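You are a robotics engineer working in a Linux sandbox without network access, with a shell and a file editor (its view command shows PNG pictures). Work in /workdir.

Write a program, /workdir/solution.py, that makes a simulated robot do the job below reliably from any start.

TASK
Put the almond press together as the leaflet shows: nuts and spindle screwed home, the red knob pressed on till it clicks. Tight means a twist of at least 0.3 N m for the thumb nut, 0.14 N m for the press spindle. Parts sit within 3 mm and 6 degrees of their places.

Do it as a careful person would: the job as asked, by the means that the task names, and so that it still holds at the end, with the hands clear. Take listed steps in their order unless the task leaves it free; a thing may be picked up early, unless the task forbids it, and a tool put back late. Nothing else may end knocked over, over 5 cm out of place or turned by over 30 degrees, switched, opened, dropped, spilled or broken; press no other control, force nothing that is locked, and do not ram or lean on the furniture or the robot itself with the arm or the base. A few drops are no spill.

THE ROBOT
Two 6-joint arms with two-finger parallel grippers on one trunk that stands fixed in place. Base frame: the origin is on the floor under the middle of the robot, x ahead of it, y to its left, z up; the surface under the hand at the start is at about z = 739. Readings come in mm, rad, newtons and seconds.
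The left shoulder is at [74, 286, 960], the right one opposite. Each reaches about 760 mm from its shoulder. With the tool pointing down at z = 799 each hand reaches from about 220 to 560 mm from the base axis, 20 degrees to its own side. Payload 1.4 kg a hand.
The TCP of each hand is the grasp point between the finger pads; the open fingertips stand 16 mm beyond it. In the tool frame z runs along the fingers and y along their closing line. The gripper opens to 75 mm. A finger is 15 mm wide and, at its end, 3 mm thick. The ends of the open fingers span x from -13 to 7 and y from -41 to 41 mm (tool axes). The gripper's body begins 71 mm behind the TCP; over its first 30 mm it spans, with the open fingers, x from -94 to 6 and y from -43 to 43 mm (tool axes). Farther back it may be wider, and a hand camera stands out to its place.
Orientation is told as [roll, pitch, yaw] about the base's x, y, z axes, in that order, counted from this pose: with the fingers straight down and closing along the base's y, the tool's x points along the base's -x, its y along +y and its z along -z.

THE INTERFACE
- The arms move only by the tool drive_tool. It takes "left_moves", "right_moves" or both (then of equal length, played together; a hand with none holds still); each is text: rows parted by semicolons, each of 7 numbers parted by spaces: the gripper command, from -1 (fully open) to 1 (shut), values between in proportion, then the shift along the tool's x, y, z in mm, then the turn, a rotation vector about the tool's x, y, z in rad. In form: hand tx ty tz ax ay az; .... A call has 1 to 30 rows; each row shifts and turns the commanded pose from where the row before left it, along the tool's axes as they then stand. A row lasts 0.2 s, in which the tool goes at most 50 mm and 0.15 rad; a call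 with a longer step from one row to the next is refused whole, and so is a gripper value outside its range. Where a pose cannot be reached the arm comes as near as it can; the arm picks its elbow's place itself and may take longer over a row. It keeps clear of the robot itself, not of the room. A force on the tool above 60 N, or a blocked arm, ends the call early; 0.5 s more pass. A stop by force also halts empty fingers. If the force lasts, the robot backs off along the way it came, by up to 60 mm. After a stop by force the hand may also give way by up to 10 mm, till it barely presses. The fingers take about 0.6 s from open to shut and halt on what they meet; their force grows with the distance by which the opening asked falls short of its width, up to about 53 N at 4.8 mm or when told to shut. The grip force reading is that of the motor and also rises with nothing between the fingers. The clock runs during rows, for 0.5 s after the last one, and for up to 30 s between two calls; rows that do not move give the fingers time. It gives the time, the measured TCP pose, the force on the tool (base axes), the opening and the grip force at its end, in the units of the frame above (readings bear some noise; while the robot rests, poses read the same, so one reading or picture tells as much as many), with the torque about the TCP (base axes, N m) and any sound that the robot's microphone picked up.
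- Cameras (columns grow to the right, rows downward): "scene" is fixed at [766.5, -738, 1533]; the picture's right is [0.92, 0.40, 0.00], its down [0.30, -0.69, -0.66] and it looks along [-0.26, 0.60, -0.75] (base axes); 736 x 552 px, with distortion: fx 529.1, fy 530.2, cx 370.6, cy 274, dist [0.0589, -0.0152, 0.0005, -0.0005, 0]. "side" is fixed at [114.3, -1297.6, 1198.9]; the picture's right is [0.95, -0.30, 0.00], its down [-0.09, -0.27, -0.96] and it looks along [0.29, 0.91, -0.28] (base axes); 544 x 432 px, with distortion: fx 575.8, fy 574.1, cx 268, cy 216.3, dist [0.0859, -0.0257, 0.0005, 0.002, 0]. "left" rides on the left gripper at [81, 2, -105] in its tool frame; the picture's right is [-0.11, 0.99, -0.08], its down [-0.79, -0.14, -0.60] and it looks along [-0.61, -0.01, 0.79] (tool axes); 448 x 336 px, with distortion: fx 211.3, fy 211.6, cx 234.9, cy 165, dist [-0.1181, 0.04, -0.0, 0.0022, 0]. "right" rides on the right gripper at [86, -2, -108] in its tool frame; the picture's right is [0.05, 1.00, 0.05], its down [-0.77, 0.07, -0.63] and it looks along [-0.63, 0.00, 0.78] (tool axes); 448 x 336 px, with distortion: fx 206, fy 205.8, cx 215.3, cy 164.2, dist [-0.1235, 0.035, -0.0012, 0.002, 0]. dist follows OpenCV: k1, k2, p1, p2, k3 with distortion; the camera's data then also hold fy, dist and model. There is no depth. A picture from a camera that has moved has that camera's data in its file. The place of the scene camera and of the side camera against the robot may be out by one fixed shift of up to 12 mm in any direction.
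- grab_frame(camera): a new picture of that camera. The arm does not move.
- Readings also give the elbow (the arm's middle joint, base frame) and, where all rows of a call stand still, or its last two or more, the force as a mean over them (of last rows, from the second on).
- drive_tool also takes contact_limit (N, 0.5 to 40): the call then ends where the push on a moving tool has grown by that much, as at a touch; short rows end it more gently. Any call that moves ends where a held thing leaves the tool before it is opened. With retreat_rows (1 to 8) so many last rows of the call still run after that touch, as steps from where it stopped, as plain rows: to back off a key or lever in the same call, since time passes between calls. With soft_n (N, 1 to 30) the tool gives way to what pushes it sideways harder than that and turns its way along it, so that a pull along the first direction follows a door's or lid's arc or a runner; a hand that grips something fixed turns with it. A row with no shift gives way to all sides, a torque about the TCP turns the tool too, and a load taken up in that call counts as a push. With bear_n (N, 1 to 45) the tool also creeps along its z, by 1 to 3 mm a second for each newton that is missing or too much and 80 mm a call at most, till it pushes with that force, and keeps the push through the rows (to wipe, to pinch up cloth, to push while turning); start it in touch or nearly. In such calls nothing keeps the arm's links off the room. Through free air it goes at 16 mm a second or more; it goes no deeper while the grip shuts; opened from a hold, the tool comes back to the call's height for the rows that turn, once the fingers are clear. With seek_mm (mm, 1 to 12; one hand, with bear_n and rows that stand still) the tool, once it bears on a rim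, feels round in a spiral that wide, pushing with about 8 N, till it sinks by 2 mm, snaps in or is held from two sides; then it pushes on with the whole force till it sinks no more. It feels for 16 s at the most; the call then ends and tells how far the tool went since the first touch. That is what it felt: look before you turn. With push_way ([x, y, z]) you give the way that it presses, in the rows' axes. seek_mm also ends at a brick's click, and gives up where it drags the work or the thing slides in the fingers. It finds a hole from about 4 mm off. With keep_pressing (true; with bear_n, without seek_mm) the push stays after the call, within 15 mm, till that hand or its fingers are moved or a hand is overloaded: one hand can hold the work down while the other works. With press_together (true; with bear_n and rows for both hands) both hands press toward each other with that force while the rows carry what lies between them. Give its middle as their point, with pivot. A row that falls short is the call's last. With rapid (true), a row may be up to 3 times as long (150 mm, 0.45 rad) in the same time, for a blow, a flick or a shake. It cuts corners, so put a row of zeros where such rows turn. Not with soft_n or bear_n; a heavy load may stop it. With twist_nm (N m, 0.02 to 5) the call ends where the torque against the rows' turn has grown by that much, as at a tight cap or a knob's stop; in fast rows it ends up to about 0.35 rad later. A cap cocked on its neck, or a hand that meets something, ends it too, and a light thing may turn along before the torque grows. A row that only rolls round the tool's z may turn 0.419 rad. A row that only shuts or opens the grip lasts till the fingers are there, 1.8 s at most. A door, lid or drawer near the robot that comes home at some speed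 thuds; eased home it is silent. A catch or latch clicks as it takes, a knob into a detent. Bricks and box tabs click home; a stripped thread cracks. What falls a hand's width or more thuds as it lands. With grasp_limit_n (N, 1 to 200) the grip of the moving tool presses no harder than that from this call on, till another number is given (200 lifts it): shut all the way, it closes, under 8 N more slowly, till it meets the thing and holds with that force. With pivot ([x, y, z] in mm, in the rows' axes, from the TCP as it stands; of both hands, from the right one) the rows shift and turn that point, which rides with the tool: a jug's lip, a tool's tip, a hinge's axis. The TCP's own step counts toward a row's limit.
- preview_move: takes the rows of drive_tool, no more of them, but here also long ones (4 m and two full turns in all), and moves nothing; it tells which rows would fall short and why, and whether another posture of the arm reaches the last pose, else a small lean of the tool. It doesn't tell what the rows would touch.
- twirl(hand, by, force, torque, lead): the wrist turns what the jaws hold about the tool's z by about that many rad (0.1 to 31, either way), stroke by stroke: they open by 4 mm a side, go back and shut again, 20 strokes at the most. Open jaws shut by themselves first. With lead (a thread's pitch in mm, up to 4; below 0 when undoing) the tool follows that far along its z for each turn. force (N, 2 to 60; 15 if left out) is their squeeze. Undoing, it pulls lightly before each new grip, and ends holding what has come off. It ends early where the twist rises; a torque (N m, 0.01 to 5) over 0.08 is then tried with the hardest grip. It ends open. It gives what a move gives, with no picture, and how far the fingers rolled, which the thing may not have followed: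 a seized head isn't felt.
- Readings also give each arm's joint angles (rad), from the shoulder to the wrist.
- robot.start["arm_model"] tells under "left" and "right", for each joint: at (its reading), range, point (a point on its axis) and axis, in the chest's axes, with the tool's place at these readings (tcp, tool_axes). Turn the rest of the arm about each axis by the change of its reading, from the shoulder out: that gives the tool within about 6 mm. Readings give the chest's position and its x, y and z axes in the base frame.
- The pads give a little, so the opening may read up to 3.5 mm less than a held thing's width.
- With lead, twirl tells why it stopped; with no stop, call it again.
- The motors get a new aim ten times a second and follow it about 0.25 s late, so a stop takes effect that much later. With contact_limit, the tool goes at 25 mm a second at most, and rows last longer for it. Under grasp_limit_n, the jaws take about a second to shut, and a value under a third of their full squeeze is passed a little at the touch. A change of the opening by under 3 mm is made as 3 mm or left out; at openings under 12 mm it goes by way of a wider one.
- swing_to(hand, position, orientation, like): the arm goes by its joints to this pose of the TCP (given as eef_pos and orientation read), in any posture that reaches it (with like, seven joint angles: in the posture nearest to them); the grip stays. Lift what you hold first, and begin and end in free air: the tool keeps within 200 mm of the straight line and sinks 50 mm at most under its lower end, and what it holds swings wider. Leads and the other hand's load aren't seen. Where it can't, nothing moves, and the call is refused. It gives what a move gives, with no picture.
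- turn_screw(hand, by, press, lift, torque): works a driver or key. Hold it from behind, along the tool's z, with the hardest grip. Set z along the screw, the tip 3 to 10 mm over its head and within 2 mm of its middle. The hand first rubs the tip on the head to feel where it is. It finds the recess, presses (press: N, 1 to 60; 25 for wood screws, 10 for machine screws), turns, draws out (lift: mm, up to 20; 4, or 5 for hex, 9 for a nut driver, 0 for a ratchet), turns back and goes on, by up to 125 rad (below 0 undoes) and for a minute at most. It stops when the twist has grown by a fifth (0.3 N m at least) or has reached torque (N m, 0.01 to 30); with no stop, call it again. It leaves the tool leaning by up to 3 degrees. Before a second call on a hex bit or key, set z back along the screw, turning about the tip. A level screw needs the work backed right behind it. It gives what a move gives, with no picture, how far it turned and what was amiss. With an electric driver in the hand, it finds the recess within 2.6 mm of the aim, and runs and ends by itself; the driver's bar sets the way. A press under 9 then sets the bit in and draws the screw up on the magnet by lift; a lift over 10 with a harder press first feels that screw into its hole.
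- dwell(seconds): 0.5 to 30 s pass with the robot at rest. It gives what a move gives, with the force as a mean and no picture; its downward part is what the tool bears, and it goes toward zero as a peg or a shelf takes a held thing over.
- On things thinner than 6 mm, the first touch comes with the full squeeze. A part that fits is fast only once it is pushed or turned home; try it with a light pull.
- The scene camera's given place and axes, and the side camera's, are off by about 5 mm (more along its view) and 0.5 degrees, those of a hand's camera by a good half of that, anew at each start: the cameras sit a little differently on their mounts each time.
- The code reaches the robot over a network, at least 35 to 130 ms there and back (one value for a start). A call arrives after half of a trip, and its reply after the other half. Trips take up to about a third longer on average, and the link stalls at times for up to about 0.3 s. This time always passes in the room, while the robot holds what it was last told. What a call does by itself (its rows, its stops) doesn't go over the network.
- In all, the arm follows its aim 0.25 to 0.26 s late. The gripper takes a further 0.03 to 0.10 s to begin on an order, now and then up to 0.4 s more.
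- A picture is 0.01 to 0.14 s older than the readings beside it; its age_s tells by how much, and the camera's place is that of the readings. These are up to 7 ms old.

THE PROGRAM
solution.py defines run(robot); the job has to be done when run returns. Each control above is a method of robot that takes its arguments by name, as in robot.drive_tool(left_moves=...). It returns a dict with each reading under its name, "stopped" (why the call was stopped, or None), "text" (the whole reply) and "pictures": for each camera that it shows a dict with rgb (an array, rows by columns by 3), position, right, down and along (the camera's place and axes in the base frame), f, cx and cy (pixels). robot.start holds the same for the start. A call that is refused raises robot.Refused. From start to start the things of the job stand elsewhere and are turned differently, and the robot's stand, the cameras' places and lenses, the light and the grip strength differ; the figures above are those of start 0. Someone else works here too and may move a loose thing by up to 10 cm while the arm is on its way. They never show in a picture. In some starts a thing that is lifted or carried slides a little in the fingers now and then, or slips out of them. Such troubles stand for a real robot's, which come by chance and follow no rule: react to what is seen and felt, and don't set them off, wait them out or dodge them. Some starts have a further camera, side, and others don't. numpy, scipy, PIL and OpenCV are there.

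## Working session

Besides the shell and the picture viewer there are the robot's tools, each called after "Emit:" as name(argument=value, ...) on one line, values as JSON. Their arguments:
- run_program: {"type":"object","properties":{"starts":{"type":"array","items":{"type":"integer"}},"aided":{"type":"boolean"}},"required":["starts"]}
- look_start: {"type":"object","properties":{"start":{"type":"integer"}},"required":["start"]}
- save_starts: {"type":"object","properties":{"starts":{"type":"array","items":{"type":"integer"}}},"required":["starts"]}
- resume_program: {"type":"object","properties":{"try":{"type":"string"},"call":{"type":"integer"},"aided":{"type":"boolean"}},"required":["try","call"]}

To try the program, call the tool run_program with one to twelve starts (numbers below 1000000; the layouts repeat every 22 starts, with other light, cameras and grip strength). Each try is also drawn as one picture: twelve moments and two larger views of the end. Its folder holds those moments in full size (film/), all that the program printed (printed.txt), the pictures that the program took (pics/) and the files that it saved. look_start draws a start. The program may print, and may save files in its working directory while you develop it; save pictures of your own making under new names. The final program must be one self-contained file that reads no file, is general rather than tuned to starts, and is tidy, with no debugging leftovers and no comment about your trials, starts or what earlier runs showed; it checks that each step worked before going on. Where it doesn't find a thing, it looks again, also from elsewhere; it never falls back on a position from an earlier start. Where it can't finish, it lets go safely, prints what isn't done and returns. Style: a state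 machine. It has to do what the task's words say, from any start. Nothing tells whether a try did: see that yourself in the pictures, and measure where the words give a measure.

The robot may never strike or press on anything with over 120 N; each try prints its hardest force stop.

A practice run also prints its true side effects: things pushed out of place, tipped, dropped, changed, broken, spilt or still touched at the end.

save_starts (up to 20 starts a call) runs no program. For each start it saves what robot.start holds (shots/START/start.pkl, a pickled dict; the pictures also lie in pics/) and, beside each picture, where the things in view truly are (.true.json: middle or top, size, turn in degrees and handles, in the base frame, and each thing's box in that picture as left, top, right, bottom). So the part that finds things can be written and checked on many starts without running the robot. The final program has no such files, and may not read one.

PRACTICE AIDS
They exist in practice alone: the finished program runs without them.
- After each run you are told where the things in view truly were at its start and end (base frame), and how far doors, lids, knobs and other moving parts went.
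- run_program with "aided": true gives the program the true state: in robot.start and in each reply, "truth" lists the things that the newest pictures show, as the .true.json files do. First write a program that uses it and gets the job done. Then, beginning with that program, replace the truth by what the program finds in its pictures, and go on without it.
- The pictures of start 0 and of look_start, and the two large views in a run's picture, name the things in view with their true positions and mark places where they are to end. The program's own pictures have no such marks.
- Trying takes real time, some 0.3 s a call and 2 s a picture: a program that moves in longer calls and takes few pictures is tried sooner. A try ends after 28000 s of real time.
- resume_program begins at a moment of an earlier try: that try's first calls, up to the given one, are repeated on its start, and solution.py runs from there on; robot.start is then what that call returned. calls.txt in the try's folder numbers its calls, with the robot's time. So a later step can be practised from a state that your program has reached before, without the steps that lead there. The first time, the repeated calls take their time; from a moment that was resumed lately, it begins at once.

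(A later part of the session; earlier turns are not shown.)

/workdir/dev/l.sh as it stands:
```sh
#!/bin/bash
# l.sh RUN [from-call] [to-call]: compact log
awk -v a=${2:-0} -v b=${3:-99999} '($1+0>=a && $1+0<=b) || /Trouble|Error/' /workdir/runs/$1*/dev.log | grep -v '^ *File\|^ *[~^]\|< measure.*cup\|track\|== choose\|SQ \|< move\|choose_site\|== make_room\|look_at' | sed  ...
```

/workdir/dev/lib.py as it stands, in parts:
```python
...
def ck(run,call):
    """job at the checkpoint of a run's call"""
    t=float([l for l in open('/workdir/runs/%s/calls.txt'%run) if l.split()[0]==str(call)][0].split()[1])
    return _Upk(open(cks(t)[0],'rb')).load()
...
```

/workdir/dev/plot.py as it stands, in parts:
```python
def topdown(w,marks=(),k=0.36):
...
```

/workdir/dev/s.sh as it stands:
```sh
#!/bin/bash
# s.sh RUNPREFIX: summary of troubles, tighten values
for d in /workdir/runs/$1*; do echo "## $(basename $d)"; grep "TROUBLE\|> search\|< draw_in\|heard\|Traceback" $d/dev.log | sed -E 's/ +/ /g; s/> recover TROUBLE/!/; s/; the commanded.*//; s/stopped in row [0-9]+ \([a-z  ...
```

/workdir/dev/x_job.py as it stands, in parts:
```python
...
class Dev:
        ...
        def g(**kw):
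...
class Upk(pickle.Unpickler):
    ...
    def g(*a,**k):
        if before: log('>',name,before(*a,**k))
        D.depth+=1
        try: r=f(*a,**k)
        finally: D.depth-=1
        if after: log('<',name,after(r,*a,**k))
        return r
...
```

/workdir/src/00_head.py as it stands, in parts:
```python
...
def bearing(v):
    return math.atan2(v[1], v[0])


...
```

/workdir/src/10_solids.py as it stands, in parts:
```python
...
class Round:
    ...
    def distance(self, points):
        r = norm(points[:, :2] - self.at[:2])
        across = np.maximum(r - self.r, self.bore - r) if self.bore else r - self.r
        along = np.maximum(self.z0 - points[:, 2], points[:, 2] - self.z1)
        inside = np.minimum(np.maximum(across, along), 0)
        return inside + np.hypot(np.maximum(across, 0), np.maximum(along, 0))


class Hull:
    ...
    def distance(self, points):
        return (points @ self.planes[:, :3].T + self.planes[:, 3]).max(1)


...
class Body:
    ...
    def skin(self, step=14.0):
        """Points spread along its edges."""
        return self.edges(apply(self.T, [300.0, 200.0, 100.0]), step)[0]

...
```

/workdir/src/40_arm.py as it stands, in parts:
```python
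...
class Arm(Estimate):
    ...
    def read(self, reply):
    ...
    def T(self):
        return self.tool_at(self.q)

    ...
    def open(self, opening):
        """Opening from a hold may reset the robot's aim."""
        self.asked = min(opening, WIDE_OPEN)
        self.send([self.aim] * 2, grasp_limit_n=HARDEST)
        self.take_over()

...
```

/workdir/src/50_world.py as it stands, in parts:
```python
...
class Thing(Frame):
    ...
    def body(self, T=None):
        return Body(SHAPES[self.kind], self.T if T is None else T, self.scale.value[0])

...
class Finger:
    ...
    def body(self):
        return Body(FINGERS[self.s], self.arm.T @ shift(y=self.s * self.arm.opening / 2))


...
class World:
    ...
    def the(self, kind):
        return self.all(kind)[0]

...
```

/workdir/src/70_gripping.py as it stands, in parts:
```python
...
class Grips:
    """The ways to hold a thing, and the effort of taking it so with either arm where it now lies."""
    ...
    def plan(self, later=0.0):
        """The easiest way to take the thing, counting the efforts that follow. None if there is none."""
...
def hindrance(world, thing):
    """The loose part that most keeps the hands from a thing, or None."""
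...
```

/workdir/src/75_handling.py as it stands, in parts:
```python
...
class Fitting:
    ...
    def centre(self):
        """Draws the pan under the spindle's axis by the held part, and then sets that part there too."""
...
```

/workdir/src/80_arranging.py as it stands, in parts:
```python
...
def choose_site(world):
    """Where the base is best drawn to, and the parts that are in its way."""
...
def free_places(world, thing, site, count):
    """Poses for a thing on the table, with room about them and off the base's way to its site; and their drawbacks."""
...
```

Emit:
run_program(starts=[116,124,125,127], aided=true)

```text
start 116: the program ran to its end; ended at 1802 s after 879 calls; force stops 0; side effects: none; picture: runs/035_start116/film.png
truly, at the start (base frame, mm): press base middle [478.0, -173.0, 841.0], turned 127.0 degrees; catch cup middle [481.0, 237.0, 758.0], turned -57.0 degrees; cup strainer middle [565.0, 2.0, 752.0], turned 59.0 degrees; drip pan middle [332.0, 109.0, 751.0], turned 13.0 degrees; sieve plate middle [325.0, 290.0, 749.0], turned -169.0 degrees; pulp basket middle [482.0, 110.0, 768.0], turned -165.0 degrees; press ram middle [620.0, 137.0, 772.0], turned -65.0 degrees; thrust cap middle [392.0, -374.0, 746.0], turned -10.0 degrees; press yoke middle [464.0, -473.0, 749.0], turned 101.0 degrees; spacer tube middle [586.0, -366.0, 795.0], turned 20.0 degrees; spacer tube middle [588.0, -430.0, 795.0], turned 163.0 degrees; press spindle middle [362.0, -484.0, 750.0], turned -67.0 degrees; press knob middle [660.0, -296.0, 747.0], turned -90.0 degrees; thumb nut middle [379.0, -530.0, 747.0], turned 102.0 degrees; thumb nut middle [302.0, -390.0, 747.0], turned -47.0 degrees; spindle holder middle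 [588.0, -430.0, 754.0], turned -89.0 degrees
truly, at the end (base frame, mm): press base middle [381.0, -125.0, 841.0], turned 133.0 degrees; catch cup middle [425.0, -82.0, 779.0], turned -34.0 degrees; cup strainer middle [426.0, -82.0, 795.0], turned 32.0 degrees; drip pan middle [370.0, -135.0, 824.0], turned 133.0 degrees; sieve plate middle [355.0, -148.0, 827.0], turned 174.0 degrees; pulp basket middle [355.0, -148.0, 851.0], turned 157.0 degrees; press ram middle [354.0, -148.0, 855.0], turned -102.0 degrees; thrust cap middle [354.0, -148.0, 886.0], turned 23.0 degrees; press yoke middle [355.0, -148.0, 926.0], turned 133.0 degrees; spacer tube middle [303.0, -91.0, 864.0], turned 72.0 degrees; spacer tube middle [408.0, -204.0, 864.0], turned 174.0 degrees; press spindle middle [355.0, -148.0, 937.0], turned -105.0 degrees; press knob middle [355.0, -148.0, 975.0], turned -77.0 degrees; thumb nut middle [408.0, -204.0, 938.0], turned -4.0 degrees; thumb nut middle [303.0, -92.0, 938.0], turned -123.0 degrees

start 124: the program ran to its end; ended at 1983 s after 964 calls; force stops 0; side effects: ap cup is still touched; picture: runs/035_start124/film.png
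truly, at the start (base frame, mm): press base middle [534.0, 154.0, 848.0], turned -102.0 degrees; catch cup middle [344.0, 265.0, 764.0], turned -4.0 degrees; cup strainer middle [406.0, 390.0, 758.0], turned -103.0 degrees; drip pan middle [512.0, 359.0, 757.0], turned -89.0 degrees; sieve plate middle [490.0, -233.0, 756.0], turned 52.0 degrees; pulp basket middle [434.0, 591.0, 775.0], turned 82.0 degrees; press ram middle [629.0, 406.0, 779.0], turned 148.0 degrees; thrust cap middle [402.0, -8.0, 752.0], turned -139.0 degrees; press yoke middle [511.0, -77.0, 756.0], turned 95.0 degrees; spacer tube middle [622.0, -52.0, 802.0], turned -106.0 degrees; spacer tube middle [607.0, -115.0, 802.0], turned 110.0 degrees; press spindle middle [679.0, 37.0, 757.0], turned 71.0 degrees; press knob middle [480.0, 452.0, 753.0], turned 101.0 degrees; thumb nut middle [514.0, -340.0, 754.0], turned 142.0 degrees; thumb nut middle [318.0, -318.0, 754.0], turned -13.0 degrees
truly, at the end (base frame, mm): press base middle [380.0, 212.0, 848.0], turned -140.0 degrees; catch cup middle [239.0, 425.0, 1030.0], turned 8.0 degrees; cup strainer middle [328.0, 651.0, 758.0], turned -41.0 degrees; drip pan middle [356.0, -202.0, 757.0], turned -143.0 degrees; sieve plate middle [490.0, -233.0, 756.0], turned 52.0 degrees; pulp basket middle [434.0, 591.0, 775.0], turned 82.0 degrees; press ram middle [629.0, 406.0, 779.0], turned 148.0 degrees; thrust cap middle [402.0, -8.0, 752.0], turned -139.0 degrees; press yoke middle [511.0, -77.0, 756.0], turned 95.0 degrees; spacer tube middle [622.0, -52.0, 802.0], turned -106.0 degrees; spacer tube middle [607.0, -115.0, 802.0], turned 110.0 degrees; press spindle middle [693.0, 34.0, 757.0], turned -5.0 degrees; press knob middle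 [480.0, 452.0, 753.0], turned 101.0 degrees; thumb nut middle [514.0, -340.0, 754.0], turned 142.0 degrees; thumb nut middle [318.0, -318.0, 754.0], turned -13.0 degrees
Not fitted: cup, strainer, pan, sieve, basket, ram, cap, tube, tube, yoke, nut, nut, spindle, knob. Last trouble: the cup does not go in.

start 125: the program ran to its end; ended at 2418 s after 1113 calls; force stops 0; side effects: none; picture: runs/035_start125/film.png
truly, at the start (base frame, mm): press base middle [516.0, 100.0, 846.0], turned -53.0 degrees; catch cup middle [314.0, 319.0, 763.0], turned 91.0 degrees; cup strainer middle [593.0, 370.0, 757.0], turned 109.0 degrees; drip pan middle [455.0, 300.0, 756.0], turned -106.0 degrees; sieve plate middle [415.0, 653.0, 754.0], turned -51.0 degrees; pulp basket middle [342.0, 448.0, 773.0], turned -12.0 degrees; press ram middle [577.0, 533.0, 777.0], turned -74.0 degrees; thrust cap middle [303.0, 58.0, 751.0], turned -60.0 degrees; press yoke middle [727.0, -104.0, 754.0], turned -66.0 degrees; spacer tube middle [476.0, -86.0, 800.0], turned -79.0 degrees; spacer tube middle [524.0, -128.0, 800.0], turned 97.0 degrees; press spindle middle [391.0, -118.0, 755.0], turned 152.0 degrees; press knob middle [313.0, -215.0, 752.0], turned -78.0 degrees; thumb nut middle [345.0, 182.0, 752.0], turned 92.0 degrees; thumb nut middle [335.0, 261.0, 752.0], turned -54.0 degrees; spindle holder middle [524.0, -128.0, 759.0], turned -41.0 degrees
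truly, at the end (base frame, mm): press base middle [355.0, 214.0, 846.0], turned -68.0 degrees; catch cup middle [298.0, 191.0, 784.0], turned 142.0 degrees; cup strainer middle [299.0, 193.0, 800.0], turned -29.0 degrees; drip pan middle [367.0, 219.0, 829.0], turned -68.0 degrees; sieve plate middle [386.0, 227.0, 832.0], turned -90.0 degrees; pulp basket middle [386.0, 227.0, 856.0], turned -38.0 degrees; press ram middle [385.0, 227.0, 860.0], turned -103.0 degrees; thrust cap middle [385.0, 227.0, 891.0], turned 73.0 degrees; press yoke middle [387.0, 226.0, 931.0], turned -68.0 degrees; spacer tube middle [359.0, 298.0, 869.0], turned -35.0 degrees; spacer tube middle [416.0, 155.0, 869.0], turned 121.0 degrees; press spindle middle [387.0, 226.0, 942.0], turned -15.0 degrees; press knob middle [387.0, 226.0, 980.0], turned -27.0 degrees; thumb nut middle [359.0, 297.0, 942.0], turned 115.0 degrees; thumb nut middle [415.0, 155.0, 942.0], turned -36.0 degrees

start 127: the program ran to its end; ended at 2044 s after 946 calls; force stops 0; side effects: none; picture: runs/035_start127/film.png
truly, at the start (base frame, mm): press base middle [516.0, 206.0, 843.0], turned -53.0 degrees; catch cup middle [302.0, 232.0, 758.0], turned 150.0 degrees; cup strainer middle [351.0, -60.0, 752.0], turned -147.0 degrees; drip pan middle [413.0, 437.0, 751.0], turned -82.0 degrees; sieve plate middle [514.0, 686.0, 750.0], turned -159.0 degrees; pulp basket middle [369.0, 591.0, 769.0], turned -61.0 degrees; press ram middle [583.0, 453.0, 773.0], turned 42.0 degrees; thrust cap middle [257.0, 451.0, 746.0], turned -14.0 degrees; press yoke middle [738.0, -28.0, 750.0], turned -69.0 degrees; spacer tube middle [569.0, -33.0, 797.0], turned -84.0 degrees; spacer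 tube middle [586.0, -95.0, 797.0], turned -34.0 degrees; press spindle middle [410.0, -141.0, 751.0], turned -164.0 degrees; press knob middle [514.0, -305.0, 747.0], turned 3.0 degrees; thumb nut middle [346.0, 295.0, 748.0], turned -144.0 degrees; thumb nut middle [407.0, -25.0, 748.0], turned -60.0 degrees
truly, at the end (base frame, mm): press base middle [392.0, 271.0, 843.0], turned -61.0 degrees; catch cup middle [339.0, 241.0, 780.0], turned 179.0 degrees; cup strainer middle [339.0, 240.0, 796.0], turned -127.0 degrees; drip pan middle [406.0, 278.0, 826.0], turned -60.0 degrees; sieve plate middle [423.0, 288.0, 828.0], turned 140.0 degrees; pulp basket middle [423.0, 288.0, 853.0], turned -132.0 degrees; press ram middle [422.0, 288.0, 857.0], turned 21.0 degrees; thrust cap middle [422.0, 288.0, 889.0], turned -96.0 degrees; press yoke middle [423.0, 289.0, 929.0], turned -61.0 degrees; spacer tube middle [461.0, 219.0, 866.0], turned -62.0 degrees; spacer tube middle [386.0, 356.0, 866.0], turned -12.0 degrees; press spindle middle [423.0, 289.0, 940.0], turned -168.0 degrees; press knob middle [423.0, 289.0, 978.0], turned 92.0 degrees; thumb nut middle [460.0, 220.0, 941.0], turned 40.0 degrees; thumb nut middle [385.0, 356.0, 941.0], turned -138.0 degrees
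```

```bash
cd /workdir; dev/s.sh 035 | cut -c1-200 | head -70; grep -E "pull|draw_base|measure base [0-9.]+ base|choose_site|TROUBLE" runs/035_start124/dev.log | sed 's/ F \[.*//' | cut -c1-150 | head -50
```

```text
## 035_start116
128 ! the jaws shut to 9.0 mm, not to 3|133 > search pan|869 [drive_tool] heard: snap|
T 0.54 left -0.3; T 0.57 left -0.2; T 0.58 left -0.3; pecks: cup:1 strainer:1 pan:1 sieve:1 basket:1 ram:2 cap:1 tube:1 tube:1 yoke:1 nut:1 nut:1 spindle:1 knob:1
## 035_start124
77 ! the base's way cannot be cleared|79 > search knob|114 ! the base's way cannot be cleared|116 > search knob|151 ! the base's way cannot be cleared|153 > search knob|188 ! the base's way cannot be 
pecks: cup:12 cup:12
## 035_start125
387 ! the left arm does not reach there|483 > search yoke|491 < draw_in want [649.9 -41. ]|864 [drive_tool] heard: thud, thud|877 > search spindle|885 ! the spindle is out of reach|887 > search spindl
T 0.51 left 1.3; T 0.54 left 1.6; T 0.46 left 0.6; pecks: cup:1 strainer:1 pan:1 sieve:1 basket:1 ram:1 cap:1 tube:1 tube:1 yoke:1 nut:2 nut:1 spindle:1 spindle:1 knob:1
## 035_start127
96 ! the right arm stopped: out of reach|101 > search base|438 > search yoke|445 < draw_in want [644. -6.4]|744 ! the right arm is held back|746 > search spindle|936 [drive_tool] heard: snap|
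T 0.51 left 0.2; T 0.53 left 0.1; T 0.60 left -0.4; pecks: cup:1 strainer:1 pan:1 sieve:1 basket:1 ram:1 cap:1 tube:1 tube:1 yoke:1 nut:1 nut:1 spindle:1 knob:1
  30    58 < choose_site (array([380., 385.]), ['cup', 'strainer', 'pan', 'knob'])
  45   118 < choose_site (array([380., 385.]), ['strainer', 'pan', 'knob'])
  60   154 < choose_site (array([380., 385.]), ['pan', 'knob'])
  77   198 < choose_site (array([380., 385.]), ['knob'])
  77   198 > recover TROUBLE the base's way cannot be cleared
 114   280 < choose_site (array([380., 385.]), ['knob'])
 114   280 > recover TROUBLE the base's way cannot be cleared
 151   367 < choose_site (array([380., 385.]), ['knob'])
 151   367 > recover TROUBLE the base's way cannot be cleared
 188   454 < choose_site (array([380., 385.]), ['knob'])
 188   454 > recover TROUBLE the base's way cannot be cleared
 225   540 < choose_site (array([380., 385.]), ['knob'])
 225   540 > recover TROUBLE the base's way cannot be cleared
 262   624 < choose_site (array([380., 385.]), ['knob'])
 262   624 > recover TROUBLE the base's way cannot be cleared
 299   707 < choose_site (array([380., 385.]), ['knob'])
 299   707 > recover TROUBLE the base's way cannot be cleared
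 308   732 < choose_site (array([380., 385.]), ['knob'])
 308   732 > recover TROUBLE the base's way cannot be cleared
 316   750 < choose_site (array([380., 385.]), ['knob'])
 316   750 > recover TROUBLE the base's way cannot be cleared
 324   768 < choose_site (array([380., 385.]), ['knob'])
 324   768 > recover TROUBLE the base's way cannot be cleared
 360   846 < choose_site (array([380., 385.]), ['knob'])
 360   846 > recover TROUBLE the base's way cannot be cleared
 397   929 < choose_site (array([380., 385.]), ['knob'])
 397   929 > recover TROUBLE the base's way cannot be cleared
 434  1014 < choose_site (array([380., 385.]), ['knob'])
 434  1014 > recover TROUBLE the base's way cannot be cleared
 471  1098 < choose_site (array([380., 385.]), ['knob'])
 471  1098 > recover TROUBLE the base's way cannot be cleared
 508  1182 < choose_site (array([380., 385.]), ['knob'])
 508  1182 > recover TROUBLE the base's way cannot be cleared
 545  1269 < choose_site (array([380., 385.]), ['knob'])
 545  1269 > recover TROUBLE the base's way cannot be cleared
 554  1294 < choose_site (array([380., 220.]), [])
 554  1294 == draw_base knob (ck 553) cpu 201
 561  1313 pull [-2.7  1.2 -0.6] tcp [582.8 217.1 846.1] ahead of goal [ 2.9 -0.   5.9  0.2 -1.1  0.2]
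 562  1315 pull [-4.3  1.9 -0.9] tcp [581.2 221.5 845.8] ahead of goal [ 3.   2.4  5.6  0.2 -0.9  0.6]
 563  1316 pull [-5.7  2.3 -1.2] tcp [572.3 226.  846.4] ahead of goal [ 0.3  0.7  6.2 -0.1 -0.9  0.6]
 564  1316 < measure base 0.84 base at [532. 156. 742.] lean 0.1 | relerr [ 7.6 -0.5 -3. ] tilt 0 yaw -99.0/-100
 565  1318 pull [-6.5  2.7 -1.4] tcp [559.7 233.  850.4] ahead of goal [ 2.   0.1 10.2  0.2 -1.7  0.4]
 566  1318 < measure base 0.87 base at [520. 159. 742.] lean 0.3 | relerr [ 7.5 -3.  -2.9] tilt 0 yaw -97.0/-97
 567  1322 pull [0. 0. 0.] tcp [563.2 226.9 841.9] ahead of goal [-3.5 -2.5  1.7  0.8  0.7 -0.8]
 572  1328 < choose_site (array([380., 205.]), [])
 572  1328 == draw_base base (ck 571) cpu 204
 579  1352 pull [-2.8  1.  -0.6] tcp [533.1  78.2 858.1] ahead of goal [-0.3 -1.1 -1.5 -0.1  0.3 -0.3]
 580  1353 pull [-3.7  1.3 -0.8] tcp [523.7  81.7 857.6] ahead of goal [-0.   0.2 -2.   0.1  0.2 -0.3]
 581  1353 < measure base 0.88 base at [514. 159. 745.] lean 0.3 | relerr [ 6.6 -7.7 -0.9] tilt 0 yaw -100.0/-100
 582  1355 pull [-4.5  1.6 -1. ] tcp [500.1  89.8 851. ] ahead of goal [-4.2  1.4 -8.6  1.1  1.  -0.4]
```

```bash
cd /workdir && cat src/75_handling.py
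```

```text
# ---------------------------------------------------------------- picking up and setting down

# The pan is loose between its pins. This is how far each part of its stack moves before the pan goes along.
PAN_PLAY = {"pan": 0.0, "sieve": 0.8, "basket": 2.0, "ram": 2.8}


class Seat:
    """Where a part belongs: a place on its host, and how deep it goes in or over from the top."""

    def __init__(self, world, kind, host, place, depth):
        self.base, self.host = world.the("base"), world.the(host)
        self.kind, self.place, self.nominal_depth = kind, place, depth

    @property
    def depth(self):
        return self.nominal_depth * self.host.scale.value[0]

    def pose(self, height=0.0):
        return pose(self.base.T[:3, :3], self.host.point(*self.place)[:3, 3] + height * UP)

    def nearest(self, thing):
        """Of the like poses that a part can have here, the one nearest to its own."""
        return min(self.pose() @ spins(HOLDS[self.kind].turns), key=lambda T: norm(gap(T, thing.T)[3:]))

    def take(self, thing):
        """Notes that a part has been left here, and may have sunk the rest of its way."""
        T = self.nearest(thing)
        x, y, height = thing.at - T[:3, 3]
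        thing.seat = self
        thing.put(self.base, shift(x / 2, y / 2, np.clip(height / 3, 0, 5)) @ T,
                  flat(1.2 + math.hypot(x, y) / 3, 0.03, np.clip(height / 3, 1.5, 5), 0.025))

    def holds(self, thing):
        """Whether a part sits right. One that has sunk into a deep seat is centred by it, whatever it seems."""
        miss = gap(self.nearest(thing), thing.T)
        return norm(miss[:2]) < min(self.depth, 8) and miss[2] < 3 and norm(miss[3:5]) < 0.09 and abs(miss[5]) < 0.09


def grasp(arm, T, rise, width, squeeze):
    """Comes straight down on a tool pose and shuts the jaws on something of about this width."""
    above = shift(z=rise) @ T
    arm.follow(arm.line(above, 40.0), settle=3)
    arm.move(T, speed=30.0, within=1.5)
    arm.shut(squeeze)
    if not max(width - 5.5, 0.4) < arm.opening < width + 5.5:
        raise Trouble(f"the jaws shut to {arm.opening:.1f} mm, not to {width:.0f}")


def pick(plan, thing):
    """Takes a thing up after a close look. False, with nothing touched, if the plan no longer suits."""
    arm, hold, rise = plan.arm, hold_for(thing, plan.grip), headroom(thing)
    world, planned = arm.world, thing.T @ plan.grip
    arm.asked = WIDE_OPEN
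    travel(arm, arm.solve(shift(z=rise) @ planned))
    if not still_there(world, arm.side, thing):
        search(world, thing)
        return False
    T = thing.T @ plan.grip
    if norm(gap(planned, T) * [1, 1, 0.5, 0, 0, 60]) > 8 or np.isnan(arm.solve(np.array([T, shift(z=rise) @ T]))).any():
        return False
    arm.asked = gape(hold)
    grasp(arm, T, rise - 8, hold.width * world.size, hold.squeeze)
    # A rim that is pinched aslant rocks into line with the pads, as far as their opening tells.
    slant, slant_left = math.asin(plan.grip[2, 1]) * (thing.kind in RIM_RADII), max(arm.opening - 3, 0) / 9
    bite, ideal = pose(p=BITE), inv(slanted(plan.grip, slant - np.clip(slant, -slant_left, slant_left)))
    slid = gap(bite, inv(arm.T) @ T @ bite) * [1, 0, 1, 0, 1, 0]
    thing.put(arm, arm.T @ nudge(bite, slid) @ inv(bite) @ ideal, np.zeros(6))
    firm, pinched = [1.2, 0.4, 1.0, 0.012, 0.025, 0.02], [1.2, 0.8, 1, 0.05 + 0.2 * abs(slant), 0.04, 0.1]
    thing.loosen(thing.play(BITE, firm if hold.width > 8 else pinched))
    arm.held, arm.load, thing.seat = thing, hold.weight, None
    arm.follow(arm.line(shift(z=rise) @ T, 35.0))
    return True


def let_go(arm):
    """Opens the jaws round the held thing and draws the hand off upward."""
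    kind, arm.held, arm.load = arm.held.kind, None, 0.0
    arm.open(arm.opening + 2 * HOLDS[kind].room - 2)
    withdraw(arm, 60.0 if kind == "tube" else 35.0)


def back_off(arm):
    """Lifts the hand off whatever it is at, with the jaws opened unless they still hold a part."""
    if arm.held and (arm.slipped or arm.opening < 0.3):
        arm.held.put(arm.world.table, arm.held.T, np.zeros(6))
        arm.held, arm.load = None, 0.0
    arm.take_over()
    if not arm.held and arm.asked < 10:
        arm.open(arm.opening + 16)
    for _ in range(5):
        here, above = Space(arm).clearance(np.array([arm.q, arm.solve(shift(z=35) @ arm.T)]))
        if here < 12 and not above < min(here, 0) - 8:
            withdraw(arm, 35)


def withdraw(arm, rise):
    """Lifts the hand straight up, as far as the arm goes."""
    path = arm.solve(np.array([shift(z=share * rise) @ arm.T for share in eased(2 + int(rise / 8))]))
    path = path[~np.isnan(path[:, 0])]
    if len(path):
        arm.follow(path, touching=True)


def carry(arm, target):
    """Takes the held thing to a pose in free air, and sees how it sits in the jaws by now."""
    thing, world = arm.held, arm.world
    travel(arm, arm.through([target @ inv(thing.value)])[0])
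    picture = world.picture(arm.side)
    world.anchor(picture, but=[thing])
    world.track(picture, thing, [thing.play(BITE, k * np.array([1, 0.1, 1, 0.01, 0.03, 0.005])) for k in (0.5, 4)])


def set_down(arm, targets):
    """Sets the held thing on the table at one of some poses."""
    thing, world = arm.held, arm.world
    target = inv(world.table.T) @ targets[handiest(arm, targets, 30)]
    carry(arm, shift(z=30) @ world.table.T @ target)
    target = world.table.T @ target
    arm.move(shift(z=6) @ target @ inv(thing.value), speed=30.0)
    arm.follow(arm.line(shift(z=-3) @ target @ inv(thing.value), 10.0), touching=True)
    thing.put(world.table, pose(target[:3, :3], [*thing.at[:2], target[2, 3]]), flat(1.2, 0.015))
    let_go(arm)
    if not still_there(world, arm.side, thing):
        search(world, thing)


class Fitting:
    """Brings the held part into its seat, watched by both hands' cameras and the fixed one."""

    def __init__(self, arm, seat):
        self.arm, self.world, self.thing, self.seat = arm, arm.world, arm.held, seat
        turns = spins(HOLDS[seat.kind].turns)
        self.turn = turns[handiest(arm, seat.pose() @ turns, seat.depth + 14)]
        self.cameras = [arm.side, "scene"]

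    def tool(self, height, aside=(0, 0)):
        """The tool pose that has the part so high above its seat."""
        return shift(*aside) @ self.seat.pose(height) @ self.turn @ inv(self.thing.value)

    def angles(self, height, aside):
        return self.arm.pinpoint(self.tool(height, aside), self.thing.value[:3, 3])

    def height(self):
        return self.thing.at[2] - self.seat.pose()[2, 3]

    def watch(self):
        parts = [thing for thing in self.world.known() if thing.seat or thing.kind == "base" or thing is self.thing]
        return measure(self.world, self.cameras, parts)[self.thing]

    def approach(self):
        arm, helper = self.arm, self.world.other(self.arm)
        carry(arm, self.seat.pose(self.seat.depth + 14) @ self.turn)
        if look_at(helper, self.thing.at, [self.thing, self.seat.host], unlike=arm.camera.T[:3, 3]):
            self.cameras.append(helper.side)
        self.watch()

    def line_up(self, aside):
        """Sets the wrist so that a dip of the shoulder alone leads the part into the seat's mouth."""
        arm = self.arm
        for attempt in range(6):
            mouth = self.angles(self.seat.depth, aside)
            if attempt == 5 or norm((mouth - arm.q)[3:] * [250, 180, 80]) < 0.45:
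                return mouth
            arm.turn_joints(np.concatenate([arm.q[:3], mouth[3:]]), 2, settle=4)

    def dip(self, aside, depth):
        """Dips the part so deep into the mouth. Where the shoulder's arc slants, the wrist soon has to help."""
        arm, mouth = self.arm, self.line_up(aside)
        goal, reach = arm.q, arm.reach(self.thing.at) - 20
        slants = self.thing.at[2] < SHOULDER[arm.side][2] - 0.2 * reach
        goal[1] = mouth[1] + (2.5 if slants else depth) / reach
        arm.turn_joints(goal, 2 + int(abs(goal[1] - arm.q[1]) * reach / 1.6), touching=True)
        if slants:
            arm.turn_joints(self.angles(self.seat.depth - depth, aside), 4, touching=True)

    def enter(self):
        """Pecks at the mouth, looking anew each time and trying ever further round it, till the part goes in."""
        arm, thing, depth = self.arm, self.thing, self.seat.depth
        for attempt in range(12):
            aside = 0.9 * math.sqrt(max(attempt - 1, 0)) * heading(2.4 * attempt)[:2]
            arm.move(self.tool(depth + 4.5, aside), speed=20.0, within=2.0)
            self.watch()
            self.dip(aside, min(depth + 3, 8))
            if self.height() < max(depth - 4, 1.8):
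                return
            thing.loosen(thing.play(BITE, [0.5, 0.1, 0.5, 0.01, 0.02, 0.003]))
            withdraw(arm, 5)
        raise Trouble(f"the {thing.kind} does not go in")

    def lower(self):
        """Takes the part down to the bottom of its seat, with a small circling where it sticks."""
        arm = self.arm
        arm.follow(arm.line(self.tool(-3), 18.0), touching=True)
        for radius in (2, 3.5, 5):
            if self.height() < 2.5:
                return
            circle = [self.tool(max(self.height() - 8, -3), radius * heading(a)[:2]) for a in np.linspace(0, 2 * PI, 12)]
            arm.follow(arm.through([arm.T, *circle]), touching=True)
            arm.follow(arm.line(self.tool(-3), 18.0), touching=True)

    def shove(self, place):
        """Brings the part to a place just off the bottom of its seat, pushing along what it sits in."""
        aside, lead = (place - self.seat.pose()[:3, 3])[:2], np.zeros(2)
        for _ in range(5):
            self.arm.turn_joints(self.angles(1.5, aside + lead), 2, settle=3, touching=True)
            short = (place - self.thing.at)[:2]
            if norm(short) < 0.7:
                return
            lead = np.clip(lead + 0.8 * short, -7, 7)

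    def centre(self):
        """Draws the pan under the spindle's axis by the held part, and then sets that part there too."""
        pan, thing = self.world.the("pan"), self.thing
        for attempt in range(3):
            for part in (part for part in map(self.world.the, PAN_PLAY) if part.seat):
                part.loosen(flat(1.5, 0.02))
            self.watch()
            axis = self.seat.base.point(y=AXIS_Y)[:3, 3]
            stray = (pan.at - axis) * [1, 1, 0]
            if norm(stray) < 1.4 or thing is pan or attempt == 2:
                break
            self.shove(axis - PAN_PLAY[thing.kind] * unit(stray))
        if norm((thing.at - axis)[:2]) > 0.8:
            self.shove(axis)

    def release(self):
        self.seat.take(self.thing)
        let_go(self.arm)


def watch_press(world, cameras, pushed=1.0):
    """Measures the press as it stands, which a hand may have pushed by about so many mm."""
    base = world.the("base")
    base.loosen(flat(pushed, 0.012 * pushed))
    return measure(world, cameras, [base, *(thing for thing in world.known() if thing.seat)])


def inspect(world, thing, cameras):
    """Measures a part at its seat, and again from new places unless it plainly sits right. False if it isn't there."""
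    if cameras and watch_press(world, cameras)[thing] >= 0.5 and thing.seat.holds(thing):
        return True
    near, far = sorted(world.arms.values(), key=lambda arm: arm.reach(thing.at))
    make_way(near)
    look_at(near, thing.at, [thing])
    look_at(far, thing.at, [thing], unlike=near.camera.T[:3, 3])
    thing.loosen(flat(2.0, 0.05, 2.5, 0.05))
    return watch_press(world, [near.side, far.side, "scene"])[thing] >= 0.3
```

```bash
cd /workdir && head -12 runs/035_start124/dev.log | cut -c1-200; dev/l.sh 035_start124 77 114 | cut -c1-190 | head -30; dev/l.sh 035_start124 554 640 | sed 's/ F \[.*//' | cut -c1-170 | head -70
```

```text
   0     0 == look_round  (ck 0) cpu 0
  30    58  < weed missing ['pan', 'leaflet', 'holder', 'tube', 'tube', 'ram', 'nut', 'cap', 'sieve', 'basket', 'cup', 'spindle'] wrong []
  30    58  < weed missing ['basket', 'spindle'] wrong []
  30    58  < weed missing [] wrong []
  30    58 < survey size 1.028 level 742.3 base at [536. 153. 742.] lean 0.0 | relerr [ 1.9 -0.8 -2.7] tilt 0 yaw -102.0/-102
  30    58 == make_room  (ck 30) cpu 31
  30    58 < choose_site (array([380., 385.]), ['cup', 'strainer', 'pan', 'knob'])
  30    58 == take cup (ck 30) cpu 34
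  33    95  < track ('cup', 0.66)
  33    95 < still_there (True, 'cup at [344. 265. 743.] lean 0.0 | relerr [-1.2  1.1  0. ] tilt 0 yaw -4.0/-0', 'size 1.027 level 743.2')
  35   100  < move [-0.1  0.4  0.4  0.1 -0.2 -0.2]
  36   102 < grasp left miss [0.1 0.8 0.9] open 52.3 tilt 20 q [-0.1  0.3  2.4  0.2  0.1  0.2] F [-0.9 -0.3  2.9] M [0.14, 0.05, -0.01]
 77 198 < still_there (True, 'pan lean 0.0 | relerr [-0.9 0.5 -0.1] tilt 0'
 77 198 < set_down pan lean 0.0 | relerr [-0.9 0.5 -0.1] tilt 0
 77 198 == recover knob (ck 76) 
 77 198 > recover TROUBLE the base's way cannot be cleared
 79 202 == locate knob (ck 79) 
 79 202 > search knob
 86 221 < weed missing ['knob', 'nut'] wrong []
 86 221 < weed missing ['nut'] wrong []
 114 280 < weed missing ['nut'] wrong []
 114 280 < weed missing [] wrong []
 114 280 < survey size 1.028 level 743.3 base lean 0.0 | relerr [1.9 -1.5 -1.7] tilt 0
 114 280 < search knob lean 0.0 | relerr [0.3 -0.8 -0.2] tilt 0
 114 280 == recover knob (ck 114) 
 114 280 > recover TROUBLE the base's way cannot be cleared
 554 1294 < weed missing ['knob'] wrong []
 554 1294 < weed missing [] wrong ['leaflet']
 554 1294 < search knob lean 0.2 | relerr [0.3 2.1 -2.8] tilt 0
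 554 1294 == draw_base knob (ck 553) 
 556 1302 < still_there (True, 'base lean 0.7 | relerr [6.3 -6.6 0.5] tilt 0'
 560 1311 < grasp left miss [-0.2 -0.3 -0.8] open 7.7 tilt 62 q [-0.2 0.6 2. -0.5 -0.2 -0.1]
 561 1313 pull [-2.7 1.2 -0.6] tcp [582.8 217.1 846.1] ahead of goal [2.9 -0. 5.9 0.2 -1.1 0.2]
 562 1315 pull [-4.3 1.9 -0.9] tcp [581.2 221.5 845.8] ahead of goal [3. 2.4 5.6 0.2 -0.9 0.6]
 563 1316 pull [-5.7 2.3 -1.2] tcp [572.3 226. 846.4] ahead of goal [0.3 0.7 6.2 -0.1 -0.9 0.6]
 564 1316 < measure base 0.84 base lean 0.1 | relerr [7.6 -0.5 -3. ] tilt 0
 565 1318 pull [-6.5 2.7 -1.4] tcp [559.7 233. 850.4] ahead of goal [2. 0.1 10.2 0.2 -1.7 0.4]
 566 1318 < measure base 0.87 base lean 0.3 | relerr [7.5 -3. -2.9] tilt 0
 567 1322 pull [0. 0. 0.] tcp [563.2 226.9 841.9] ahead of goal [-3.5 -2.5 1.7 0.8 0.7 -0.8]
 572 1328 < still_there (True, 'base lean 0.6 | relerr [4.2 -5.3 2.6] tilt 0'
 572 1328 == draw_base base (ck 571) 
 575 1343 < still_there (True, 'base lean 0.4 | relerr [5.7 -6.4 2.7] tilt 0'
 578 1350 < grasp left miss [0.6 0.2 -0.4] open 7.7 tilt 70 q [-0.4 0.6 2.1 -0.8 -0. -0. ]
 579 1352 pull [-2.8 1. -0.6] tcp [533.1 78.2 858.1] ahead of goal [-0.3 -1.1 -1.5 -0.1 0.3 -0.3]
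 580 1353 pull [-3.7 1.3 -0.8] tcp [523.7 81.7 857.6] ahead of goal [-0. 0.2 -2. 0.1 0.2 -0.3]
 581 1353 < measure base 0.88 base lean 0.3 | relerr [6.6 -7.7 -0.9] tilt 0
 582 1355 pull [-4.5 1.6 -1. ] tcp [500.1 89.8 851. ] ahead of goal [-4.2 1.4 -8.6 1.1 1. -0.4]
 583 1355 < measure base 0.90 base lean 0.4 | relerr [7.5 -7.6 -0.8] tilt 0
 584 1358 pull [-4.6 1.4 -1. ] tcp [458.2 103. 853.2] ahead of goal [-4.4 1.5 -6.5 1.1 1.1 -0.8]
 585 1358 < measure base 0.89 base lean 0.2 | relerr [7.8 -7.1 -0.8] tilt 0
 586 1361 pull [-4.6 1.2 -1. ] tcp [410.6 114.5 852.9] ahead of goal [-4.3 1.1 -6.7 0.8 1.1 -0.5]
 587 1361 < measure base 0.85 base lean 0.1 | relerr [9.7 -7.5 0.3] tilt 0
 588 1364 pull [-4.7 1.1 -1. ] tcp [359.2 128.9 849. ] ahead of goal [-6.8 3.6 -10.7 1.1 2. 0.2]
 589 1364 < measure base 0.89 base lean 0.1 | relerr [9.1 -7.2 -0.9] tilt 0
 590 1368 pull [-4.7 1. -1. ] tcp [342. 136.4 852.1] ahead of goal [-1.3 3.9 -7.5 1.2 1.8 1.2]
 591 1368 < measure base 0.79 base lean 0.2 | relerr [10.2 -9.3 0.9] tilt 0
 596 1375 < still_there (True, 'base lean 0.6 | relerr [3.2 -5.7 2. ] tilt 0'
 596 1375 == take cup (ck 595) 
 600 1388 < still_there (True, 'cup lean 1.4 | relerr [-1.4 -0.1 -3.2] tilt 0'
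 603 1394 < grasp left miss [-0.4 0.4 -0.1] open 51.4 tilt 29 q [-1. 0.9 1.2 0.6 -0.3 -0.6]
 604 1396 == fit cup (ck 604) 
 605 1396 < still_there (True, 'base lean 1.1 | relerr [1.5 1.3 1.2] tilt 0'
 608 1408 < carry cup lean 2.7 | relerr [1.8 0.7 -6.6] tilt 2 q [0.1 0.3 2.2 0.7 0.5 1.6]
 613 1417 < watch off [-0.4 1.6] h 6.1
 617 1420 < watch off [0.9 6. ] h 14.0
 619 1424 < line_up off [8.6 0.1] h 16.3
 621 1430 < dip off [0.8 -3.5] h 10.2
 626 1433 < watch off [-3.1 -2. ] h 7.6
 631 1444 < line_up off [2.5 0.3] h 7.8
 633 1448 < dip off [2.3 -1. ] h 7.3
```

```bash
cd /workdir && cat src/65_looking.py; cat dev/lib.py dev/plot.py | head -60
```

```text
# ---------------------------------------------------------------- looking

# Where the left hand stands to see its side of the table: TCP, bearing and tilt. The right hand mirrors it.
TOUR = [((290, 280, 1015), 0.0, 0.05), ((300, 245, 1020), 1.2, 0.1), ((400, 270, 1050), 0.45, 0.4),
        ((390, 190, 1050), -0.35, 0.45), ((270, 150, 1015), -1.1, 0.05)]


def tour(arm, stray=0.0):
    """Views from the hand all over its side of the table, from places that stray by so many rad."""
    world, mirror, views = arm.world, np.sign(SHOULDER[arm.side][1]), []
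    for place, toward, tilt in TOUR:
        q = inverse(arm.side, pose(hand_axes(mirror * toward, tilt), np.multiply(place, [1, mirror, 1])))
        q = np.minimum(q + stray * world.rng.uniform(-1, 1, 6) * [0.5, 0, 0, 0.5, 0, 1], JOINT_HIGH + arm.value[OFFSET] - 0.02)
        if Space(arm).clearance(q[None])[0] > 15:
            travel(arm, q)
            views.append(View(world, arm.side))
    if arm.side == "right":
        travel(arm, tucked(1.15))
        views.append(View(world, "scene"))
    tuck(arm, 0)
    return views


def survey(world, stray=0.0):
    for arm in world.arms.values():
        tuck(arm, 0)
    views = [View(world, camera) for camera in world.fixed]
    for arm in world.arms.values():
        views += tour(arm, stray)
    make_out(world, views)


def vantage(arm, point, things=(), nearest=190.0, unlike=None):
    """Joint angles from which the hand's camera sees a point and some things well, or None.

    `unlike` is the place of another camera whose view this one is to cross.
    """
    world, count = arm.world, 1500
    draw = functools.partial(world.rng.uniform, size=count)
    toward = bearing(point - SHOULDER[arm.side]) + draw(-1.3, 1.3)
    slant, distance = draw(0.35, 1.3), draw(nearest, nearest + 330)
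    sights = hand_axes(toward, slant)[:, :, 2]
    R = hand_axes(toward + draw(-0.45, 0.45), slant - draw(0.2, 0.5))
    q = arm.solve(pose(R, point - distance[:, None] * sights - R @ arm.camera.value[:3, 3]))
    merit = 200 / distance * np.exp(-0.15 * q[:, 4] ** 2 - 0.08 * q[:, 5] ** 2)
    if unlike is not None:
        merit *= 0.3 + abs(np.sin(toward - bearing(point - unlike)))
    order = np.argsort(-np.nan_to_num(merit))
    order = order[roomy(arm, q[order])][:400]
    order = order[Space(arm).clearance(q[order], WIDE_OPEN) > 35][:40:4] if len(order) else order
    if not len(order):
        return None
    screens = [STAND, *(thing.body() for thing in world.known()), *world.other(arm).bodies()]

    def shown(i):
        camera = arm.tool_at(q[i]) @ arm.camera.value
        return np.prod([0.1 + Sighting(thing, arm.lens, camera, screens).outline.shown for thing in things])

    return q[max(order, key=lambda i: merit[i] * shown(i))]


def look_at(arm, point, things=(), **wishes):
    """Brings the hand's camera to bear on a point. False if it cannot."""
    q = vantage(arm, point, things, **wishes)
    path = None if q is None else route(arm, q)
    if path is not None:
        arm.asked = WIDE_OPEN
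        arm.follow(path, settle=3)
    return path is not None


def measure(world, cameras, things):
    """Fits things in a new picture of each camera. Gives each thing's best quality."""
    best = dict.fromkeys(things, 0.0)
    for camera in cameras:
        for thing, quality in world.fit(world.picture(camera), things).items():
            best[thing] = max(best[thing], quality)
    return best


def still_there(world, camera, thing):
    """Measures a thing on the table anew, among its neighbours. False if it is not about where it was."""
    picture, turns = world.picture(camera), len(PATCHES[thing.kind][2]) > 1
    world.anchor(picture, but=[thing])
    quality = world.track(picture, thing, [flat(across, 0.015 * across * turns, 0.3) for across in (1.5, 7)])
    return quality is None or quality >= 0.45


def search(world, thing):
    """Looks for a thing that is not where it was: first about that place, then all over the table."""
    last, thing.found = np.array([*thing.at[:2], world.level]), False
    thing.put(world.table, thing.T, np.zeros(6))
    for arm in world.arms.values():
        make_way(arm)
    views = [View(world, "scene")]
    arm = min(world.arms.values(), key=lambda arm: arm.reach(last))
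    for _ in range(2):
        if look_at(arm, last, nearest=400, unlike=views[-1].camera[:3, 3]):
            views.append(View(world, arm.side))
    weed(world, views)
    for lost in missing(world):
        find(world, lost, views, 0.3)
    weed(world, views)
    if missing(world):
        survey(world, stray=0.3)


def glance(world):
    """Looks for any loose thing that the fixed camera no longer shows where it was."""
    qualities = world.anchor(world.picture("scene"))
    doubtful = [thing for thing, quality in qualities.items() if quality < 0.28 and thing.parent is world.table]
    if doubtful:
        search(world, doubtful[0])
import os; os.environ['OPENBLAS_NUM_THREADS']='1'
import sys,time,pickle,glob; sys.path.insert(0,'/workdir/dev')
import geo; from mont import mont
for f in sorted(glob.glob('/workdir/src/*.py')): exec(compile(open(f).read(),f,'exec'))
exec(open('/workdir/dev/aids.py').read())
class _Upk(pickle.Unpickler):
    def persistent_load(s,n): return None if n=='ROBOT' else globals()[n]
def cks(t,tol=.6):
    import glob
    return sorted([p for p in glob.glob('/workdir/ck/*.pkl') if abs(float(p.split('/')[-1].split('_')[0])-t)<tol],key=lambda p:abs(float(p.split('/')[-1].split('_')[0])-t))
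def ck(run,call):
    """job at the checkpoint of a run's call"""
    t=float([l for l in open('/workdir/runs/%s/calls.txt'%run) if l.split()[0]==str(call)][0].split()[1])
    return _Upk(open(cks(t)[0],'rb')).load()
World.whim=0.0; Arm.adrift=False
def topdown(w,marks=(),k=0.36):
    H,W=int(1000*k),int(1560*k); im=np.full((H,W,3),255,np.uint8)
    P=lambda p:np.int32(np.stack([(720-np.asarray(p)[...,1])*k,(1000-np.asarray(p)[...,0])*k],-1))
    t=w.top; R=rz(t.yaw)[:2,:2]
    cv2.polylines(im,[P(np.array([(t.near,t.left),(t.near+700,t.left),(t.near+700,t.right),(t.near,t.right)])@R.T)],True,(150,150,150))
    cv2.polylines(im,[P([(0,445),(172,445),(172,-445),(0,-445)])],True,(0,0,0))
    for s in SHOULDER.values():
        for r in (400,680): cv2.circle(im,tuple(map(int,P(s))),int(r*k),(200,200,255),1)
    C={WOOD:(170,120,60),BRASS:(210,180,0),STEEL:(120,130,150),GREEN:(0,110,60),RED:(220,0,0),BLACK:(0,0,0),CREAM:(220,210,190),MESH:(90,90,90),SHINE:(120,130,200)}
    for th in w.known():
        b=th.body()
        for s in sorted(b.solids,key=lambda s:s.middle[2]):
            pts=s.corners if hasattr(s,'corners') else np.array([s.at+s.r*heading(a)+UP*z for a in np.linspace(0,6.28,16) for z in (s.z0,s.z1)])
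            h=cv2.convexHull(P(apply(b.T,pts*b.scale))); cv2.fillPoly(im,[h],C[s.stuff]); cv2.polylines(im,[h],True,(60,60,60))
        if th.kind in('cup','sieve','basket','ram','strainer'): cv2.putText(im,th.kind[:3],tuple(map(int,P(th.at)+[8,-8])),0,.35,(0,0,200))
    for T in marks:
        cv2.polylines(im,[P(apply(T,[(-95,-95,0),(95,-95,0),(95,95,0),(-95,95,0),(-95,-26,0),(95,-26,0),(-95,-26,0)]))],True,(255,0,255))
    return im
```

```bash
cd /workdir && cat > /tmp/a.py <<'E'
exec(open('/workdir/dev/lib.py').read()); exec(open('/workdir/dev/plot.py').read())
ims=[]
for c in (30,76):
    j=ck('035_start124',c)[0]; w=j.world
    s,way=choose_site(w); print(s[:2,3],[t.kind for t in way]); ims.append(topdown(w,[s],0.55))
    k=w.the('knob'); g=Grips(w,k); print('plan',g.plan() and g.plan().cost, 'hindrance',hindrance(w,k) and hindrance(w,k).kind, 'leaflet gap',w.the('leaflet').body().distance(k.body().skin()).min())
    print(Grips(w,k,without=[w.the('leaflet')]).plan() is not None, len(free_places(w,k,s,30)[0]))
    print(centre(w.the('leaflet')),np.degrees(bearing(w.the('leaflet').T[:3,0])))
print(ck('035_start124',76)[2].get('almond press leaflet'))
cv2.imwrite('/workdir/v/a.png',np.hstack(ims)[...,::-1])
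E
python3 /tmp/a.py
```

```text
[380. 385.] ['cup', 'strainer', 'pan', 'knob']
plan 0.2633941834359748 hindrance None leaflet gap 202.70237011961075
True 30
[837.95 466.44 866.41] -86.94231108688935
[380. 385.] ['knob']
plan 0.14968501998699477 hindrance None leaflet gap 202.41249970088174
True 30
[837.95 466.44 866.35] -86.94231116661764
[{'name': 'almond press leaflet', 'centre': [837.0, 455.0, 871.0], 'size': [399.0, 183.0, 252.0], 'yaw': -87.0, 'tilt': 0, 'foot_top_z': [745.0, 998.0], 'n': 68}]
```

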